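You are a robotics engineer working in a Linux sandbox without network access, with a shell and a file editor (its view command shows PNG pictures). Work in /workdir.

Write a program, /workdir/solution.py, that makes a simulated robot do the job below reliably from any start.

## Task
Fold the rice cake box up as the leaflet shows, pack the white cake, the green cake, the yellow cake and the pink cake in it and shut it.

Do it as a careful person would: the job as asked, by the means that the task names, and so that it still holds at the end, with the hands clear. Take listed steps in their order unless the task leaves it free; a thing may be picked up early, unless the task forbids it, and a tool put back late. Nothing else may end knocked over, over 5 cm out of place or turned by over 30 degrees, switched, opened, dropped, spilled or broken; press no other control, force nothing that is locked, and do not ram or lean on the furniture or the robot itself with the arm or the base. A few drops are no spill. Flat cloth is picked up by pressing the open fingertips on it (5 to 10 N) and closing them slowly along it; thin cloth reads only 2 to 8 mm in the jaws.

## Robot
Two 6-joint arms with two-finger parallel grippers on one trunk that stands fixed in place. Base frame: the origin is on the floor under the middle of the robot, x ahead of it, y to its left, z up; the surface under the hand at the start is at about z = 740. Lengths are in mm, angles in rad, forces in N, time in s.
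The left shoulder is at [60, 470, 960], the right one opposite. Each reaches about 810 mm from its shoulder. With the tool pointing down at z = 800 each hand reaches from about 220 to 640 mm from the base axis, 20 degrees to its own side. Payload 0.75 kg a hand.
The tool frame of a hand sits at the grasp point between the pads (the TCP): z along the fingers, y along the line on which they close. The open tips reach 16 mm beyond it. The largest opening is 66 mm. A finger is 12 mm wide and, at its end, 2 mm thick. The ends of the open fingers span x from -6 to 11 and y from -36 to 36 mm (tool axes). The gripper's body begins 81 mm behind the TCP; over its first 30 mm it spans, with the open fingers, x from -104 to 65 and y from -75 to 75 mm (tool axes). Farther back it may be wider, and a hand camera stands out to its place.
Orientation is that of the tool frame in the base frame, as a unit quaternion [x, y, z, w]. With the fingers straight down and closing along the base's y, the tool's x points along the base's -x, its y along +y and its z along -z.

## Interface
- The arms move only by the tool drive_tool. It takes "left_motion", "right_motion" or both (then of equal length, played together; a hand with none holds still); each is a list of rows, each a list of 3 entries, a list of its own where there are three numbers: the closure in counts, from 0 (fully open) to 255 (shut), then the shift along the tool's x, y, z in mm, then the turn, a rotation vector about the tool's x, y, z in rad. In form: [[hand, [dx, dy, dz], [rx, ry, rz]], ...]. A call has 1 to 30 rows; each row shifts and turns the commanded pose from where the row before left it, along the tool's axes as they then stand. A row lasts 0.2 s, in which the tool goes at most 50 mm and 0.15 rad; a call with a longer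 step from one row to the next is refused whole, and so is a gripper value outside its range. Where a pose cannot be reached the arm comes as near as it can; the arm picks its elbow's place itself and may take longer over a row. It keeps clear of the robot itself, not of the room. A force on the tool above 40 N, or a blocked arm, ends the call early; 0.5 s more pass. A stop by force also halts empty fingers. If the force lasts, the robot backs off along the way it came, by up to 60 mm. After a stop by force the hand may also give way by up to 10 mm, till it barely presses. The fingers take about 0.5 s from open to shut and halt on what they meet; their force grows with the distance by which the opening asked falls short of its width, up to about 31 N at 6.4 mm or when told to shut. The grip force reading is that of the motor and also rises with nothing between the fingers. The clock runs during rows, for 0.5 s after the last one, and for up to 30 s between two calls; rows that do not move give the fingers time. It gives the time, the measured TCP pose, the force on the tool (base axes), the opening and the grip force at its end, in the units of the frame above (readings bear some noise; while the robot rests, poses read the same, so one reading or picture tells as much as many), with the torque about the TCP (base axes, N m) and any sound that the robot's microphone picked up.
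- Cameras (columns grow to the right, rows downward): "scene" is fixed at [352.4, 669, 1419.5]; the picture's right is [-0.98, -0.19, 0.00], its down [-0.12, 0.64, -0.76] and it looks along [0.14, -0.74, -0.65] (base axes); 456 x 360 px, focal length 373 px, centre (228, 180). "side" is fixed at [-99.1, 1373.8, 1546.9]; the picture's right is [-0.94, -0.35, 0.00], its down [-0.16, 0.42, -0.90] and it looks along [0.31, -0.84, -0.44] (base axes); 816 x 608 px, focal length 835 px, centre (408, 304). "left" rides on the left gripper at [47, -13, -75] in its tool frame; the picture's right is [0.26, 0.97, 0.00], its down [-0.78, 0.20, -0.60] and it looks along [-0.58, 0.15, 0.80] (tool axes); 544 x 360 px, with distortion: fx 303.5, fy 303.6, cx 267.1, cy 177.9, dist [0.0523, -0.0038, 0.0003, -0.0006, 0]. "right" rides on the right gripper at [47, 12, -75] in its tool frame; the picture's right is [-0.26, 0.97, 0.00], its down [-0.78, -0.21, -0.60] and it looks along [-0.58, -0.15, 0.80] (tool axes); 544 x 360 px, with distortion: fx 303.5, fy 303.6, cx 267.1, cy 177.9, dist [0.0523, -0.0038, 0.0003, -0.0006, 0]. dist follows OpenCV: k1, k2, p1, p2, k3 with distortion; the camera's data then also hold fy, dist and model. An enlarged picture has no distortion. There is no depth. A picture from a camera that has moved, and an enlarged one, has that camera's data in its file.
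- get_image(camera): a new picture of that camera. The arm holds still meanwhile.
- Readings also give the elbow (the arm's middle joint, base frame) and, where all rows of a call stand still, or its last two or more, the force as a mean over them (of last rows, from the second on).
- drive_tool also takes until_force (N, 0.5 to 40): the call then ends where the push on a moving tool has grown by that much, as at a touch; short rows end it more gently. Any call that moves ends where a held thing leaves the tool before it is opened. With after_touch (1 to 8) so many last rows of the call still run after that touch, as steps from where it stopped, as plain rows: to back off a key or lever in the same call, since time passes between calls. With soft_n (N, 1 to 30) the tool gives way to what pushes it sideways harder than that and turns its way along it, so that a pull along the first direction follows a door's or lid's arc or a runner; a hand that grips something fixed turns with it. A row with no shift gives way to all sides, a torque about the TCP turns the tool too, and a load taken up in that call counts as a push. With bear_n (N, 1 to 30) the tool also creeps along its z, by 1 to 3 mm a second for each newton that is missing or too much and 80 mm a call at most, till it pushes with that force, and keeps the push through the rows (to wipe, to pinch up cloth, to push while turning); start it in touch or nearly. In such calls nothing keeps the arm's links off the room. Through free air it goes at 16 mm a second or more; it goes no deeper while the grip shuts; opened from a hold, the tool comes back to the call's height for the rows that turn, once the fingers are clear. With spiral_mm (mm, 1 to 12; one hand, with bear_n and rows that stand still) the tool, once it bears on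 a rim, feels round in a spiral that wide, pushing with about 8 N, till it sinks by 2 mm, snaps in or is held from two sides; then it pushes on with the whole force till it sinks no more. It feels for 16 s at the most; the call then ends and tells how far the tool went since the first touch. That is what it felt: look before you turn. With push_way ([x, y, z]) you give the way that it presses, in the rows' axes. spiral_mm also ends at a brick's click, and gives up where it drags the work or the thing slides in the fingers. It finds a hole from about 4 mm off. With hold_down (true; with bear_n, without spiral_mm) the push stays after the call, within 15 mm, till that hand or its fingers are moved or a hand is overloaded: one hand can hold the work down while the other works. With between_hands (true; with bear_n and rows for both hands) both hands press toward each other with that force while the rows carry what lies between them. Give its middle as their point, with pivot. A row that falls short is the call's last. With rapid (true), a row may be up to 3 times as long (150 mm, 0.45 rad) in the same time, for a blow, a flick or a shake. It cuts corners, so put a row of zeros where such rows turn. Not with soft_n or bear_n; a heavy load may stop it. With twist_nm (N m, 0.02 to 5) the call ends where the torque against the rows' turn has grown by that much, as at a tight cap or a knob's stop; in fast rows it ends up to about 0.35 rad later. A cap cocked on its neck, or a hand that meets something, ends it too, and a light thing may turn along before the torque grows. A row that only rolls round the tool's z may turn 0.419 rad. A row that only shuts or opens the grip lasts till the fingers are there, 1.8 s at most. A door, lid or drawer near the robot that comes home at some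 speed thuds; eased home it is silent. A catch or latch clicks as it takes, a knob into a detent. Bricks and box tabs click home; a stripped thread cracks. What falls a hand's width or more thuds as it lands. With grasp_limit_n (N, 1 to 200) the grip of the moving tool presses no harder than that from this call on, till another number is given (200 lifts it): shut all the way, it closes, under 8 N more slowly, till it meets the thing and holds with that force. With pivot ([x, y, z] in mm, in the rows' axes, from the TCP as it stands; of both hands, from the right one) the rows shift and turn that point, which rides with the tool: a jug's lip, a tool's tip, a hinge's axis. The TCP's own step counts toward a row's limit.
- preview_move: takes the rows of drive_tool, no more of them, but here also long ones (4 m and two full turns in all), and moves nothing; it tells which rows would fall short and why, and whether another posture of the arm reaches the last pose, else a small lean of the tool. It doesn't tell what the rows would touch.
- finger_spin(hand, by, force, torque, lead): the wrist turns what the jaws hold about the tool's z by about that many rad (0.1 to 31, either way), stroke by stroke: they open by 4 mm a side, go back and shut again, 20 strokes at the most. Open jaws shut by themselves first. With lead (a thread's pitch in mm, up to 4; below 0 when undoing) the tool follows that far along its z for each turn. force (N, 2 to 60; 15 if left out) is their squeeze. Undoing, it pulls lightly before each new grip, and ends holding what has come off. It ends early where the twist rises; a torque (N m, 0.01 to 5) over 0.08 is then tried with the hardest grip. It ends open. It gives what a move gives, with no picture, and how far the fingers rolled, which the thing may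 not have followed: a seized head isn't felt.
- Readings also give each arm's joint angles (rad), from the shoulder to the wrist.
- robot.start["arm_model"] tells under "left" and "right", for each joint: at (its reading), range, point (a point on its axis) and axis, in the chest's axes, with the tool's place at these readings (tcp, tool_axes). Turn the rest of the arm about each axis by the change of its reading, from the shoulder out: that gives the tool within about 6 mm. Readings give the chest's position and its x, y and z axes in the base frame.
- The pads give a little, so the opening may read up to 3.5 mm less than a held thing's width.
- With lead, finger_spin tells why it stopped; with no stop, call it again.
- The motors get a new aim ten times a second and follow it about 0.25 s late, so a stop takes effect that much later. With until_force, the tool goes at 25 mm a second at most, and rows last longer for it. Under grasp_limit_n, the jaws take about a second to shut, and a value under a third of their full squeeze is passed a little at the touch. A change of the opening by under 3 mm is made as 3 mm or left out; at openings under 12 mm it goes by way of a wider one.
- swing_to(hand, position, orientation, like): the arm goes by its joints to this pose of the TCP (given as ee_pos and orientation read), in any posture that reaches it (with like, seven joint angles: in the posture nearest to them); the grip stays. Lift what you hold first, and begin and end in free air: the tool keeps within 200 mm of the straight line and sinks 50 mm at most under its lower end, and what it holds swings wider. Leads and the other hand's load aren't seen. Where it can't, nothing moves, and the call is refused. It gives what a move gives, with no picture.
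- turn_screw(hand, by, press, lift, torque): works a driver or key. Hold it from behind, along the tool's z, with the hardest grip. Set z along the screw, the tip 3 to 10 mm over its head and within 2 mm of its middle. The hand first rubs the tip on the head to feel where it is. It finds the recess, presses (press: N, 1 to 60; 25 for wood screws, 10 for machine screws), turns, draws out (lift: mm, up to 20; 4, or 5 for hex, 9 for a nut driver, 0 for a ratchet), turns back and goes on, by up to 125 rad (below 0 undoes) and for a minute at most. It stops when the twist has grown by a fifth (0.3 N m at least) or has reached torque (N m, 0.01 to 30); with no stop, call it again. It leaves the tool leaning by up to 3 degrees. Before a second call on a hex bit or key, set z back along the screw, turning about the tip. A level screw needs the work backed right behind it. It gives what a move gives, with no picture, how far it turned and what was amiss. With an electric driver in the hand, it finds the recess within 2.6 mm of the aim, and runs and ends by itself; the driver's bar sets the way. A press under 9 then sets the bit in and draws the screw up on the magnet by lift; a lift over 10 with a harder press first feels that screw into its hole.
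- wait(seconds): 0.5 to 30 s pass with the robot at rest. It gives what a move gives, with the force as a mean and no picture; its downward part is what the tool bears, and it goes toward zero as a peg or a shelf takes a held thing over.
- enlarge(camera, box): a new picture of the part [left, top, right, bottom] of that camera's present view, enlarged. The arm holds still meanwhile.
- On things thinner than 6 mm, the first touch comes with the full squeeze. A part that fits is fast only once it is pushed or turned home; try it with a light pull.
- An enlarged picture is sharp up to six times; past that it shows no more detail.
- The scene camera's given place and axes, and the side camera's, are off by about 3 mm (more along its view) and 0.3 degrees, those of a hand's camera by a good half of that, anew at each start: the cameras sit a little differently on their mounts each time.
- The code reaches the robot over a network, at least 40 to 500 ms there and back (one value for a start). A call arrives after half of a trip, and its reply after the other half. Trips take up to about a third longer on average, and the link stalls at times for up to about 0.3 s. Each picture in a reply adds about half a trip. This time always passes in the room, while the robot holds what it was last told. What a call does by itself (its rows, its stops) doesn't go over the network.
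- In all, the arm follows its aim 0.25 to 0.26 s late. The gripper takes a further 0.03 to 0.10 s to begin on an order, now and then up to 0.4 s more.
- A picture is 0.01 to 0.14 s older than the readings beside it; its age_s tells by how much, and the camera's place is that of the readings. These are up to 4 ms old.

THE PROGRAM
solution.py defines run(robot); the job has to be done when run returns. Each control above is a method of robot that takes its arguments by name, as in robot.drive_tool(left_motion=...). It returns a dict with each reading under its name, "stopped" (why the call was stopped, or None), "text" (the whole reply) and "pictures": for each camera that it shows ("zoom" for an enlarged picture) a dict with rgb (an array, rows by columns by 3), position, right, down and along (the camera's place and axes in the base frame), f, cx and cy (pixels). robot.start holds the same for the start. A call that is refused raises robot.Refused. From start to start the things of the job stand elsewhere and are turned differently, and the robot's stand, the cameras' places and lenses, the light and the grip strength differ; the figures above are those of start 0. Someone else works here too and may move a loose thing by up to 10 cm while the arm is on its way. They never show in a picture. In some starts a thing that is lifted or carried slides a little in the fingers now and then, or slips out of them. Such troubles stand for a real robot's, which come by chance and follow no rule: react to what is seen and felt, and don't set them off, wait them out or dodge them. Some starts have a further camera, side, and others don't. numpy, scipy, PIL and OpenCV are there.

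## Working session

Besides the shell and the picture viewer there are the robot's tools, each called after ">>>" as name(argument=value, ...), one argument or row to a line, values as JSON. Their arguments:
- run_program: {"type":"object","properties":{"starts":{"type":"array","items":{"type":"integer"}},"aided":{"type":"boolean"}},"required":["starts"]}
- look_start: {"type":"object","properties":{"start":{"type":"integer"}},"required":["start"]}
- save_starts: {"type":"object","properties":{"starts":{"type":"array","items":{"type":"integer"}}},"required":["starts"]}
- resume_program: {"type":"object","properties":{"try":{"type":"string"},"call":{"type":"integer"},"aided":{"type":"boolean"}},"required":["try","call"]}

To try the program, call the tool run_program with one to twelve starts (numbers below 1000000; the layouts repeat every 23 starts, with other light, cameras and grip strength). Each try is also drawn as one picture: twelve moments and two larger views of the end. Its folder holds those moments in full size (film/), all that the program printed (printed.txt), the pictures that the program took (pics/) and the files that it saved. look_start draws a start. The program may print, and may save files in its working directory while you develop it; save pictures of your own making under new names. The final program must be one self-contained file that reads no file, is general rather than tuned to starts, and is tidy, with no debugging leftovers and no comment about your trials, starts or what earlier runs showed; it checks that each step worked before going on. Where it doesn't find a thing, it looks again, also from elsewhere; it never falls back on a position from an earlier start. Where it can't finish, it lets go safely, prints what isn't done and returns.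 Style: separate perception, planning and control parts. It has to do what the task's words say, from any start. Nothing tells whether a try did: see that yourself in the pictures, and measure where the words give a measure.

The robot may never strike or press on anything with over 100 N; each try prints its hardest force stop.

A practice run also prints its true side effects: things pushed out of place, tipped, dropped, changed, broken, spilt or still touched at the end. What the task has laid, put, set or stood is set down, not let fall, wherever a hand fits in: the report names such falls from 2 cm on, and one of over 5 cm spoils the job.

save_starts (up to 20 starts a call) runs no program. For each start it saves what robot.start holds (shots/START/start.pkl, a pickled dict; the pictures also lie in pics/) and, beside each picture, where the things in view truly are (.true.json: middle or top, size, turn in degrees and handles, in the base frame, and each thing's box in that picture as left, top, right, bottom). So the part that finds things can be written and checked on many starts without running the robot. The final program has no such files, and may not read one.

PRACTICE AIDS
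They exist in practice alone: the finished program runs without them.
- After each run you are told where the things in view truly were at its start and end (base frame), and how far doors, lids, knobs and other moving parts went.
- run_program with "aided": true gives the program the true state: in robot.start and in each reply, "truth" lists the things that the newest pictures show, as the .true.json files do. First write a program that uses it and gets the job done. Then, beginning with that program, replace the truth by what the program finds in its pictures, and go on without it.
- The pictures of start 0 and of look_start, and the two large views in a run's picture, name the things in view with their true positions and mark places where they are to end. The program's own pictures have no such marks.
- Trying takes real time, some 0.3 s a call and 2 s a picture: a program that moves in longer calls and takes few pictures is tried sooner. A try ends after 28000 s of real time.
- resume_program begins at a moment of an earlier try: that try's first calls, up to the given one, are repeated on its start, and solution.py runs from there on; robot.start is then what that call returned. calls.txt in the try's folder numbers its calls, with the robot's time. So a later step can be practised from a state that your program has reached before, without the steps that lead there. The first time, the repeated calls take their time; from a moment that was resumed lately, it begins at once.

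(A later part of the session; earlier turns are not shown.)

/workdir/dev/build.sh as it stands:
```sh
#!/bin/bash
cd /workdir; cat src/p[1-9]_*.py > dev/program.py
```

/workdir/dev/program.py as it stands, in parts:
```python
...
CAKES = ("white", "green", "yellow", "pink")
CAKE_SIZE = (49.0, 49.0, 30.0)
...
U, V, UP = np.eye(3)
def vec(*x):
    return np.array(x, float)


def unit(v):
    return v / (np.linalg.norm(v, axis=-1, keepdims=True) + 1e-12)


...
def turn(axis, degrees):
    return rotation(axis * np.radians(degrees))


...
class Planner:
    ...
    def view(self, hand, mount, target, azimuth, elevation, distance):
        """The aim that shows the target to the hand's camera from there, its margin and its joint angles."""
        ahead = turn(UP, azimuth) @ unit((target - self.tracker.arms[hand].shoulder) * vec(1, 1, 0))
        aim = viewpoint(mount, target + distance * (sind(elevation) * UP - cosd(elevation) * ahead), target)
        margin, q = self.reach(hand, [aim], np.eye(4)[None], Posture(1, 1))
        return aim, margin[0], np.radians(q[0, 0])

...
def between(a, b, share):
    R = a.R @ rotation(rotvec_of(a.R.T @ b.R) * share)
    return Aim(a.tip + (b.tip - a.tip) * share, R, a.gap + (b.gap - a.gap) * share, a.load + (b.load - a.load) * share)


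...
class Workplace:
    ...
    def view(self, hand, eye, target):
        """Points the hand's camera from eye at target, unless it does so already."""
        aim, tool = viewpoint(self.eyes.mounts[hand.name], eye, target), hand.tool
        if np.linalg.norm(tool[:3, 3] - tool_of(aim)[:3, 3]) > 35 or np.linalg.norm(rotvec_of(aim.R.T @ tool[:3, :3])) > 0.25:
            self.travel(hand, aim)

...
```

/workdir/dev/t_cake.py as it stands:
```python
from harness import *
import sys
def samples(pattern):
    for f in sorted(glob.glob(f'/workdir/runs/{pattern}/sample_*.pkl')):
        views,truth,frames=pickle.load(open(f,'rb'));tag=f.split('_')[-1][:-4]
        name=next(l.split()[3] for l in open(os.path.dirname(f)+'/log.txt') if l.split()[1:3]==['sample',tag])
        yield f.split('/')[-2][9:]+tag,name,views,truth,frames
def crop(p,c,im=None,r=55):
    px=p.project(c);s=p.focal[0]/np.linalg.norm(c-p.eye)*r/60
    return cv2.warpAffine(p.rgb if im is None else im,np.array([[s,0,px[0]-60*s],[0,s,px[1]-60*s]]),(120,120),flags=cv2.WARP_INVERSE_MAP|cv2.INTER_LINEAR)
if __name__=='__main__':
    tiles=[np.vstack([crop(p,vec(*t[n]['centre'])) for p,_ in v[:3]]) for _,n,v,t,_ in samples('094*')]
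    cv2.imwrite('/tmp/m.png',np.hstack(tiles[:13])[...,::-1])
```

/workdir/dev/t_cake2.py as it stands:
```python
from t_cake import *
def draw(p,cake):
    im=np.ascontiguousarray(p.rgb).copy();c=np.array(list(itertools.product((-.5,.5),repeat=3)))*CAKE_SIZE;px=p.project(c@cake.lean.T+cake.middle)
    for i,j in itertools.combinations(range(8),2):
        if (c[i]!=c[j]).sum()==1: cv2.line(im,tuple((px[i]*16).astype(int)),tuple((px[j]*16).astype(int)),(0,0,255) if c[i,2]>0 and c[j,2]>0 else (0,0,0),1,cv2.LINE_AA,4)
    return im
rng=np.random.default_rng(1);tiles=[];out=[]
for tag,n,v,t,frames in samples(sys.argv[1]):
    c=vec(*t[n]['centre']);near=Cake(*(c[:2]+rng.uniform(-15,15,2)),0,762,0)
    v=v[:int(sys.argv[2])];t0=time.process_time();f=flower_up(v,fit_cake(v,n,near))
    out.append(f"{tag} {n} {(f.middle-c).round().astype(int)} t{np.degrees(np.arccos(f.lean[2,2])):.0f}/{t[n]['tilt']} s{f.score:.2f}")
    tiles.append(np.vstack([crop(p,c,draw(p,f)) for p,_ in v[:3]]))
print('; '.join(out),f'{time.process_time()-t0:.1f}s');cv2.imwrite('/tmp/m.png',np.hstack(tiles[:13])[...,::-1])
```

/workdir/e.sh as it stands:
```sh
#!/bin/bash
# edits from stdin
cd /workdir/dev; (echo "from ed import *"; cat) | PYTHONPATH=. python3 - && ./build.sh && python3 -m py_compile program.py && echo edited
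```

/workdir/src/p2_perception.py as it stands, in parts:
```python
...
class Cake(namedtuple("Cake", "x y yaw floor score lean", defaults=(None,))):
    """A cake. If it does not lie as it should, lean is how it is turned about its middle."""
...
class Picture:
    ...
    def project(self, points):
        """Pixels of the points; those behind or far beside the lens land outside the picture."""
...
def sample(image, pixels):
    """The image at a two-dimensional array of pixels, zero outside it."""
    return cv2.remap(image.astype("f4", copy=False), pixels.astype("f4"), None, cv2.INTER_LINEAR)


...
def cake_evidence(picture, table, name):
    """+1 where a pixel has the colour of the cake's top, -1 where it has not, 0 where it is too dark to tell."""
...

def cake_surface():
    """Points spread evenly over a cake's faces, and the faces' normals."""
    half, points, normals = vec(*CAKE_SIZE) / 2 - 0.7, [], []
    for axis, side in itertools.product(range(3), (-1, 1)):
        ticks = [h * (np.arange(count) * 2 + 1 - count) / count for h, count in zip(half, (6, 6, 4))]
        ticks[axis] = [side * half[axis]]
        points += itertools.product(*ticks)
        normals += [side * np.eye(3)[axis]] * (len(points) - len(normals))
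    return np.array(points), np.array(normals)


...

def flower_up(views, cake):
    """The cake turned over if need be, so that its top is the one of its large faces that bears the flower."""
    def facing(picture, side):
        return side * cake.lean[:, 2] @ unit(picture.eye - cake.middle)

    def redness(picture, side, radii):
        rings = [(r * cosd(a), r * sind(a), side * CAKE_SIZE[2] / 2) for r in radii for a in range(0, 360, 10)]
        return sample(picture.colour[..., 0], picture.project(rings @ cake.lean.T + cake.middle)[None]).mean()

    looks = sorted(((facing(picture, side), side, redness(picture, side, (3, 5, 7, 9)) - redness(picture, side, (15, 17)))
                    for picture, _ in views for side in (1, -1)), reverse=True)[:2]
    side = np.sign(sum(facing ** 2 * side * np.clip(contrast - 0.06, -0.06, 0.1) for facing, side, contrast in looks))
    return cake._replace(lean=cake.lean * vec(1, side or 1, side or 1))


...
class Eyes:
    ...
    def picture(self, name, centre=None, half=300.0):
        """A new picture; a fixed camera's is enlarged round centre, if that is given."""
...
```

View /tmp/m.png

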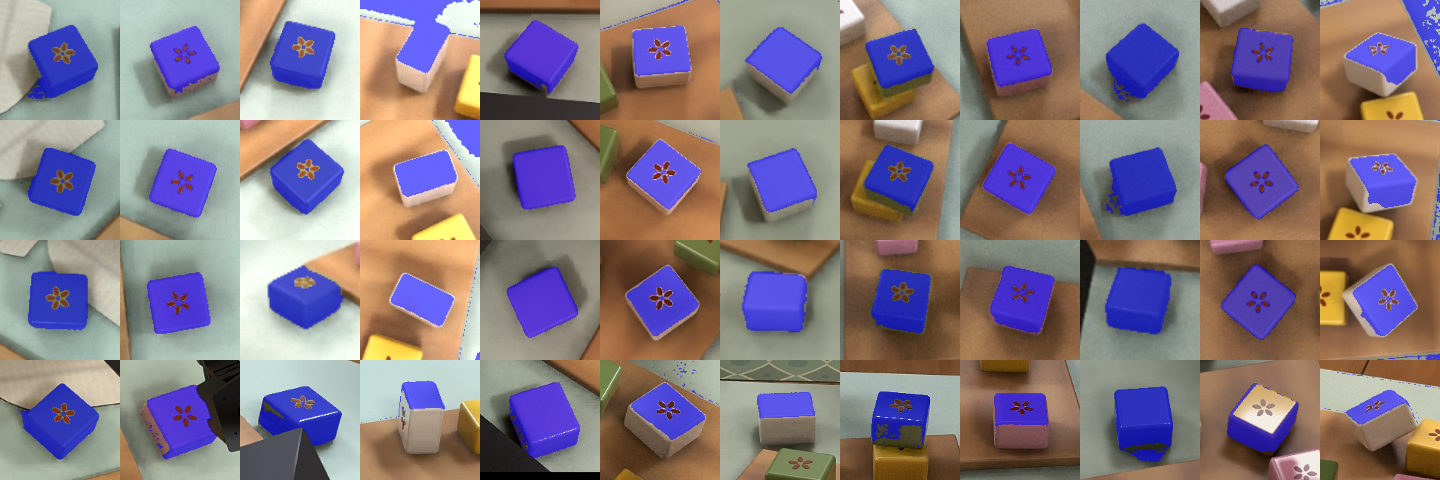

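```bash
cd /workdir; ./e.sh <<'E'
between(p2,'def cake_surface():','def flower_up(','''def cake_faces():
    """Points spread evenly over a cake's faces, and the faces' normals."""
    half, points, normals = vec(*CAKE_SIZE) / 2 - 0.7, [], []
    for axis, side in itertools.product(range(3), (-1, 1)):
        ticks = [h * (np.arange(count) * 2 + 1 - count) / count for h, count in zip(half, (5, 5, 3))]
        ticks[axis] = [side * half[axis]]
        points += itertools.product(*ticks)
        normals += [side * np.eye(3)[axis]] * (len(points) - len(normals))
    return np.array(points), np.array(normals)


def cake_edges():
    """Five points on each of a cake's rounded edges, and the normals of the two faces that meet there."""
    half, points, normals = vec(*CAKE_SIZE) / 2 - 1.1, [], []
    for axis, one, other in itertools.product(range(3), (-1, 1), (-1, 1)):
        along, *across = np.roll(np.eye(3), -axis, axis=0)
        normals.append([one * across[0], other * across[1]])
        points.append(half * (sum(normals[-1]) + np.linspace(-0.7, 0.7, 5)[:, None] * along))
    return np.array(points), np.array(normals)


class CakeMatcher:
    """Rates poses of a cake by how its faces cover its colour, and its edges those, in one view."""

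    FACES, EDGES = cake_faces(), cake_edges()

    def __init__(self, picture, table, name, near):
        self.picture, self.scale = picture, picture.focal[0] / np.linalg.norm(near - picture.eye)
        own, *others = (cake_evidence(picture, table, cake) for cake in sorted(CAKES, key=lambda cake: cake != name))
        self.colours = np.dstack([own > 0, (own < 0) & (np.max(others, axis=0) < 1)]).astype("f4")
        down, right = np.gradient(cv2.GaussianBlur(picture.colour, (0, 0), 0.6 * self.scale) * self.scale, axis=(0, 1))
        xx, xy, yy = ((a * b) @ vec(4, 4, 1) for a, b in ((right, right), (right, down), (down, down)))
        self.slopes = (np.dstack([xx - yy, 2 * xy]) / (xx + yy + 0.035 ** 2)[..., None]).astype("f4")

    def rate(self, middles, R, blur):
        colours, slopes = (cv2.GaussianBlur(a, (0, 0), mm * self.scale) for a, mm in ((self.colours, 2), (self.slopes, blur)))
        eye, turned = (unit(self.picture.eye - middles)[:, None] @ R)[:, 0], R.transpose(0, 2, 1)
        points, normals = self.FACES
        shown, lacking = np.moveaxis(sample(colours, self.picture.project(points @ turned + middles[:, None])), 2, 0)
        upward = np.clip(R[:, 2] @ normals.T, 0, 1)
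        faces = np.maximum(eye @ normals.T, 0) * (shown - lacking * (0.1 + upward ** 2))
        points, normals = self.EDGES
        pixels = self.picture.project(points @ turned[:, None] + middles[:, None, None])
        x, y = np.moveaxis(pixels[:, :, -1] - pixels[:, :, 0], 2, 0)
        slope = sample(slopes, pixels.reshape(len(R), -1, 2)).reshape(pixels.shape).mean(axis=2)
        across = (slope[..., 0] * (y * y - x * x) - slope[..., 1] * 2 * x * y) / (np.hypot(x, y) + 1e-6) / self.scale
        facing = np.einsum("nk,eik->nei", eye, normals).max(axis=2)
        return faces.sum(axis=1) / 60 + (np.clip(facing / 0.2, 0, 1) * (across - 0.25 * np.hypot(x, y) / self.scale)).sum(axis=1) / 200


def fit_cake(views, name, near):
    """The cake in any pose near this point. Poses of every kind are improved by chance, and the worst weeded out."""
    matchers, random = [CakeMatcher(picture, table, name, near) for picture, table in views], np.random.default_rng(0)
    R = np.array([turn(UP, yaw) @ turn(V, tilt) for tilt in range(0, 91, 15) for yaw in range(0, 360, 12)])
    middles = np.tile(near, (len(R), 1))
    for share in 0.85 ** np.arange(18):
        steps = random.normal(size=(len(R), 1600 // len(R), 6)) * share * vec(14, 14, 14, 0.15, 0.15, 0.15)
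        steps *= np.linspace(0, 1, steps.shape[1])[:, None] ** 0.5
        tried = (middles[:, None] + steps[..., :3]).reshape(-1, 3)
        turned = Rotation.from_rotvec(steps[..., 3:].reshape(-1, 3)).as_matrix() @ R.repeat(steps.shape[1], axis=0)
        score = np.mean([matcher.rate(tried, turned, 0.8 + 3 * share) for matcher in matchers], axis=0)
        score -= np.linalg.norm(tried - near, axis=1) > 55
        best = score.reshape(len(R), -1).argmax(axis=1) + np.arange(len(R)) * steps.shape[1]
        best = best[np.argsort(-score[best])[:int(210 * min(1, 1.6 * share) ** 2) + 1]]
        middles, R = tried[best], turned[best]
    return Cake(*middles[0, :2], 0.0, middles[0, 2] - CAKE_SIZE[2] / 2, score.max(), R[0])


''')
E
cd dev; sed -i 's/fit_cake(v,n,near)/fit_cake(v,n,near.middle)/' t_cake2.py; python3 t_cake2.py '094*' 3 & sleep 3; python3 t_cake2.py '094*' 5; wait
```

```text
edited
100a green [ 0 -1 -1] t8/3 s0.90; 100c pink [-1 -4  0] t13/0 s0.94; 102a green [ 3 -4  5] t1/0 s0.88; 102c white [ 1 -3  3] t90/90 s0.65; 104a pink [ 3 -2  2] t173/180 s1.00; 104c white [ 3 -2  1] t1/0 s0.92; 107c white [-4  0 -3] t177/180 s0.90; 93a green [ 1  1 -4] t2/0 s0.99; 93c pink [ 1  3 -4] t5/0 s0.93; 94a green [-1 -1  0] t177/180 s1.03; 94c yellow [-3 -2  0] t11/0 s1.05; 96a white [-1  0 -3] t26/29 s0.90; 96c green [ 35  38 -18] t131/0 s-0.08; 97a pink [ 1 -2  4] t4/0 s1.06; 97c white [ 2 -2  4] t5/0 s0.91 1.4s
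100a green [-1 -2  1] t5/3 s0.69; 100c pink [-3 -2  1] t3/0 s0.67; 102a green [ 2 -3  1] t0/0 s0.74; 102c white [ 1 -3  0] t90/90 s0.58; 104a pink [ 3 -2  0] t177/180 s0.98; 104c white [ 3 -2  0] t1/0 s0.77; 107c white [-5  0 -2] t178/180 s0.77; 93a green [ 0  0 -1] t0/0 s0.89; 93c pink [0 1 0] t1/0 s0.82; 94a green [-2 -2  1] t178/180 s0.92; 94c yellow [-2 -3  0] t7/0 s0.88; 96a white [-1  0 -1] t27/29 s0.75; 96c green [ 46  26 -22] t56/0 s-0.18; 97a pink [ 3 -2  1] t1/0 s0.92; 97c white [ 3 -2  1] t2/0 s0.66 2.4s
```

```bash
cd /workdir; ls; wc -l src/*.py dev/solution_092.py; cat solution.py; cat dev/build.sh; cat e.sh; cat stub.sh; cat ex.sh
```

```text
dev
e.sh
ex.sh
pics
runs
shots
solution.py
src
src_ctx10
src_ctx11
src_ctx12
src_ctx13
src_ctx14
src_ctx15
src_ctx9
start0
stub.sh
t
   324 src/p1_model.py
   584 src/p2_perception.py
   647 src/p3_planning.py
   298 src/p4_control.py
   607 src/p5_job.py
  2371 dev/solution_092.py
  4831 total
import sys; sys.path.insert(0,'/workdir/dev')
import exp3
def run(robot): exp3.drops(robot)
#!/bin/bash
cd /workdir; cat src/p[1-9]_*.py > dev/program.py
#!/bin/bash
# edits from stdin
cd /workdir/dev; (echo "from ed import *"; cat) | PYTHONPATH=. python3 - && ./build.sh && python3 -m py_compile program.py && echo edited
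#!/bin/bash
# usage: stub.sh "until=5, stage='...'"
cd /workdir; dev/build.sh
cat > solution.py <<EOT
import sys; sys.path.insert(0,'/workdir/dev')
import harness
def run(robot): harness.run(robot, $1)
EOT
#!/bin/bash
cd /workdir; dev/build.sh
printf "import sys; sys.path.insert(0,'/workdir/dev')\nimport exp2\ndef run(robot): exp2.$1\n" > solution.py
```

```bash
cd /workdir; cat src/p1_model.py
```

```text
"""Folds the rice cake box, packs the four cakes into it and shuts the lid.

Lengths are in mm, forces in N and angles in degrees, except joint angles, which are in rad.
The box frame has u towards the lid, v to the left of that and z up from the table.

Parts: models of the box and the arms, perception, planning, control, and the job itself.
"""
import itertools
import re
from collections import namedtuple
from contextlib import suppress
from functools import partial

import cv2
import numpy as np
from scipy import ndimage
from scipy.spatial import cKDTree
from scipy.spatial.transform import Rotation

TABLE = 740.0
HANDS = ("left", "right")
CAKES = ("white", "green", "yellow", "pink")
CAKE_SIZE = (49.0, 49.0, 30.0)
BOARD_THICKNESS = 12.0


class Failure(Exception):
    """A step that cannot be done."""


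# ======================================================================================
# Geometry
# ======================================================================================

U, V, UP = np.eye(3)


def vec(*x):
    return np.array(x, float)


def unit(v):
    return v / (np.linalg.norm(v, axis=-1, keepdims=True) + 1e-12)


def dot(a, b):
    return np.sum(a * b, axis=-1)


def sind(a):
    return np.sin(np.radians(a))


def cosd(a):
    return np.cos(np.radians(a))


def rotation(rotvec):
    return cv2.Rodrigues(np.asarray(rotvec, float))[0]


def rotvec_of(R):
    return Rotation.from_matrix(R).as_rotvec()


def turn(axis, degrees):
    return rotation(axis * np.radians(degrees))


def axes(z, y):
    """The rotation with this z axis and a y axis as near to y as may be."""
    z = unit(z)
    y = unit(y - z * (y @ z))
    return np.column_stack([np.cross(y, z), y, z])


def frame(R, origin):
    T = np.eye(4)
    T[:3, :3], T[:3, 3] = R, origin
    return T


def inverse(T):
    return frame(T[:3, :3].T, -T[:3, :3].T @ T[:3, 3])


def apply(T, points):
    return np.asarray(points, float) @ T[:3, :3].T + T[:3, 3]


def apply_each(frames, points):
    return np.einsum("nij,nj->ni", frames[:, :3, :3], points) + frames[:, :3, 3]


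def about(R, centre):
    return frame(R, centre - R @ centre)


def nudge(x):
    """The motion given by a shift and a rotation vector."""
    return frame(rotation(x[3:]), x[:3])


def twists(R, centre):
    """Twists of unit shifts along, and unit turns about, the axes R through centre."""
    return np.block([[R.T, np.zeros((3, 3))], [np.cross(centre, R.T), R.T]])


def on_table(x, y, heading):
    """The frame, or an array of frames, of a thing that lies on the table."""
    T = np.zeros(np.shape(x) + (4, 4))
    T[..., 0, 0] = T[..., 1, 1] = cosd(heading)
    T[..., 1, 0], T[..., 0, 1] = sind(heading), -sind(heading)
    T[..., 0, 3], T[..., 1, 3], T[..., 2, 3] = x, y, TABLE
    T[..., 2, 2] = T[..., 3, 3] = 1
    return T


def place_of(T):
    """x, y and heading of a frame."""
    return vec(T[0, 3], T[1, 3], np.degrees(np.arctan2(T[1, 0], T[0, 0])))


# ======================================================================================
# Model of the box: rigid panels on hinges
# ======================================================================================

CARD = 3.0
Panel = namedtuple("Panel", "parent pivot axis outline creases")
Edges = namedtuple("Edges", "panel parent point along outward")
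Silhouette = namedtuple("Silhouette", "panel local point along across on_table")


def box_panels():
    panels = {}

    def add(name, parent, pivot, axis, outline, creases):
        panels[name] = Panel(parent, vec(*pivot, CARD / 2), vec(*axis, 0), np.array(outline, float), creases)

    def both_ways(half):
        return half + [(u, -v) for u, v in reversed(half)]

    add("base", None, (0, 0), (1, 0), both_ways([(-81.8, 86.5), (81.5, 86.5)]), (0, 1, 2, 3))
    add("front", "base", (-81.8, 0), (0, 1), both_ways([(-130.8, 88), (-81.8, 88)]), (1, 3))
    add("top", "front", (-130.8, 0), (0, 1), both_ways([(-137.9, 84.5), (-130.8, 84.5)]), (1, 3))
    add("inner", "top", (-137.9, 0), (0, 1), both_ways(
        [(-184.5, 29.5), (-187.5, 31.5), (-187.5, 64), (-184.5, 66), (-184.5, 81.5), (-137.9, 84.5)]), (5,))
    add("back", "base", (81.5, 0), (0, -1), both_ways([(81.5, 87), (130.7, 87)]), (1, 3))
    add("lid", "back", (130.7, 0), (0, -1), both_ways([(130.7, 82.4), (283.5, 82.4)]), (0, 1, 2, 3))
    add("flap", "lid", (283.5, 0), (0, -1), both_ways([(283.5, 77.2), (324.3, 66)]), (3,))
    side = [(-78.2, 86.5), (-78.2, 135.8), (78.2, 135.8), (78.2, 86.5)]
    front_ear = [(-78.2, 89.7), (-138.2, 89.7), (-138.2, 123.8), (-118, 134), (-78.2, 134)]
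    back_ear = [(78.2, 89.7), (134.5, 89.7), (134.5, 124), (114.7, 134), (78.2, 134)]
    wing = [(137.3, 82), (139, 90), (144, 98.5), (153, 106.5), (166, 115), (182, 123.6), (260.5, 123.6), (276.5, 82)]
    for sign, word in ((1, "left"), (-1, "right")):
        mirror, wall = vec(1, sign), word + " side"
        add(wall, "base", (0, sign * 86.5), (sign, 0), side * mirror, (0, 2, 3))
        add(word + " front ear", wall, (-78.2, 0), (0, 1), front_ear * mirror, (4,))
        add(word + " back ear", wall, (78.2, 0), (0, -1), back_ear * mirror, (4,))
        add(word + " wing", "lid", (0, sign * 82), (sign, 0), wing * mirror, (7,))
    return panels


PANELS = box_panels()
NAMES = list(PANELS)
HINGES = NAMES[1:]


def edge_samples(spacing=5.0):
    """Points along the cut edges (parent -1) and along each panel's own crease."""
    rows = []
    for index, panel in enumerate(PANELS.values()):
        starts, ends = panel.outline, np.roll(panel.outline, -1, axis=0)
        winding = np.sign(np.sum(starts[:, 0] * ends[:, 1] - starts[:, 1] * ends[:, 0]))
        for i, (a, b) in enumerate(zip(starts, ends)):
            length, along = np.linalg.norm(b - a), vec(*unit(b - a), 0)
            off_hinge = np.linalg.norm(np.cross(vec(*(a + b) / 2, CARD / 2) - panel.pivot, panel.axis))
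            crease = i in panel.creases
            if length < 6 or (crease and (panel.parent is None or off_hinge > 0.1)):
                continue
            count = max(1, int(length / spacing))
            for j in range(count):
                point = vec(*a, CARD / 2) + along * (1.5 + (length - 3) * (j + 0.5) / count)
                parent = NAMES.index(panel.parent) if crease else -1
                rows.append((index, parent, point, along, winding * np.cross(along, UP)))
    return Edges(*map(np.array, zip(*rows)))


def hangs_on(name, hinge):
    return name == hinge or (name != "base" and hangs_on(PANELS[name].parent, hinge))


EDGES = edge_samples()
MOVED_BY = np.array([[hangs_on(name, hinge) for hinge in HINGES] for name in NAMES], float)


def panel_frames(base, angles):
    """The frame of every panel, in the order of NAMES."""
    frames = {"base": base}
    for name in HINGES:
        panel = PANELS[name]
        frames[name] = frames[panel.parent] @ about(turn(panel.axis, angles.get(name, 0.0)), panel.pivot)
    return np.array(list(frames.values()))


def edge_points(frames):
    return apply_each(frames[EDGES.panel], EDGES.point)


def in_polygon(polygon, points):
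    a, b = polygon, np.roll(polygon, -1, axis=0)
    x, y = points[:, :1], points[:, 1:2]
    rise = np.where(np.abs(b[:, 1] - a[:, 1]) < 1e-9, 1e-9, b[:, 1] - a[:, 1])
    crossings = ((a[:, 1] > y) != (b[:, 1] > y)) & (x < a[:, 0] + (y - a[:, 1]) * (b[:, 0] - a[:, 0]) / rise)
    return crossings.sum(axis=1) % 2 == 1


def face_points(frames, spacing=10):
    """Points all over the box: along its edges and on a grid across its panels."""
    grid = np.mgrid[-190:330:spacing, -135:136:spacing, 3:4].reshape(3, -1).T
    faces = [apply(T, grid[in_polygon(panel.outline, grid)]) for T, panel in zip(frames, PANELS.values())]
    return np.vstack([edge_points(frames), *faces])


def first_hit(frames, eye, points, own):
    """Where each ray from the eye first meets a panel other than its own; 1 is at the point."""
    nearest = np.full(len(points), np.inf)
    for index, panel in enumerate(PANELS.values()):
        to_panel = inverse(frames[index])
        start = apply(to_panel, eye)
        rays = apply(to_panel, points) - start
        t = (CARD / 2 - start[2]) / np.where(np.abs(rays[:, 2]) < 1e-9, 1e-9, rays[:, 2])
        hit = (t > 0) & (own != index) & in_polygon(panel.outline, start[:2] + t[:, None] * rays[:, :2])
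        nearest[hit] = np.minimum(nearest[hit], t[hit])
    return nearest


def silhouette(eye, frames):
    """The edge samples that stand out against the table or against a panel well behind them."""
    R = frames[EDGES.panel, :3, :3]
    point = edge_points(frames)
    along, outward = (np.einsum("nij,nj->ni", R, d) for d in (EDGES.along, EDGES.outward))
    distance = np.linalg.norm(eye - point, axis=1)
    across = unit(np.cross(along, eye - point))
    across *= np.sign(dot(across, outward))[:, None]
    into_parent = np.einsum("nij,nj->ni", frames[EDGES.parent, :3, :3], EDGES.outward)
    cut = EDGES.parent < 0
    folded_away = (dot(into_parent, across) < -0.15) & (dot(outward, across) > 0.15)
    corner = R[:, :, 2] * np.sign(dot(R[:, :, 2], across))[:, None]
    shift = CARD / 2 * np.where(cut[:, None], corner, across)
    point = point + shift
    inside, beside, beyond = (first_hit(frames, eye, point + across * d, EDGES.panel) for d in (-1, 2.5, 6))
    keep = (cut | folded_away) & ((inside - 1) * distance > -5) & ((beside - 1) * distance > 8)
    local = EDGES.point + np.einsum("nji,nj->ni", R, shift)
    free = np.isinf(beside) & np.isinf(beyond)
    return Silhouette(*(a[keep] for a in (EDGES.panel, local, point, along, across, free)))


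# ======================================================================================
# Model of the arms
# ======================================================================================

JOINTS = [0, 1, 3, 4, 5, 6]
TIP = vec(0, 0, 16)
OPEN = 66.0
STAND_LOW, STAND_HIGH = vec(-400, -600, 793), vec(180, 600, 833)
HAND_BALLS = np.array([
    (0, 38, -8, 12), (0, -38, -8, 12), (3, 44, -50, 22), (3, -44, -50, 22), (3, 57, -97, 21), (3, -57, -97, 21),
    (3, 22, -97, 24), (3, -22, -97, 24), (45, 0, -76, 22), (-78, 0, -122, 30), (-6, 0, -145, 34), (0, 0, -200, 36),
], float)


def wrap(angle):
    return (angle + np.pi) % (2 * np.pi) - np.pi


class Arm:
    """Kinematics of one arm: a waist, two links and a spherical wrist."""

    def __init__(self, model, chest):
        self.limits = np.array(model["range"])[JOINTS]
        self.points = np.array(model["point"])[JOINTS] + chest
        self.axes = unit(np.array(model["axis"])[JOINTS])
        self.tool = frame(Rotation.from_matrix(np.array(model["tool_axes"]).T).as_matrix(), model["tcp"] + chest)
        self.tool, self.points, self.axes = self.chain(-np.array(model["at"])[JOINTS])
        self.shoulder, self.sense = self.points[1], np.sign(self.axes[0, 2])
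        upper = self.points[2] - self.shoulder
        self.upper, self.crank = np.linalg.norm(upper), np.arctan2(upper[0], upper[2])
        self.fore = np.linalg.norm(self.points[4] - self.points[2])
        self.hand = np.linalg.norm(self.tool[:3, 3] - self.points[4])

    def chain(self, q):
        """The tool frame, and a point on and the direction of every joint axis."""
        T, points, directions = np.eye(4), [], []
        for point, axis, angle in zip(self.points, self.axes, q):
            points.append(apply(T, point))
            directions.append(T[:3, :3] @ axis)
            T = T @ about(rotation(axis * angle), point)
        return T @ self.tool, np.array(points), np.array(directions)

    def forward(self, q):
        return self.chain(q)[0]

    def solve(self, tcp, R, bend):
        """Joint angles for any array of poses, with the wrist bent one way (+1) or the other (-1).

        Also gives the reach to spare and the middle of the forearm.
        """
        wrist = tcp - R[..., 2] * self.hand - self.shoulder
        distance = np.linalg.norm(wrist, axis=-1)
        waist = np.arctan2(wrist[..., 1], wrist[..., 0])
        line = np.arccos(wrist[..., 2] / distance)
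        excess = self.upper ** 2 - self.fore ** 2
        upper = line - np.arccos(np.clip((distance ** 2 + excess) / (2 * self.upper * distance), -1, 1))
        fore = line + np.arccos(np.clip((distance ** 2 - excess) / (2 * self.fore * distance), -1, 1))
        y = np.stack([-np.sin(waist), np.cos(waist), np.zeros_like(waist)], axis=-1)
        z = np.stack([np.cos(waist) * np.sin(fore), np.sin(waist) * np.sin(fore), np.cos(fore)], axis=-1)
        M = np.stack([np.cross(y, z), y, z], axis=-2) @ R
        roll = np.arctan2(bend * M[..., 1, 2], bend * M[..., 0, 2])
        pitch = bend * np.arccos(np.clip(M[..., 2, 2], -1, 1))
        twist = np.arctan2(bend * M[..., 2, 1], -bend * M[..., 2, 0])
        lift = upper - self.crank
        q = np.stack([self.sense * waist, lift, fore - lift, self.sense * roll, pitch, self.sense * twist], axis=-1)
        return q, self.upper + self.fore - distance, self.shoulder + wrist - z * self.fore / 3
```

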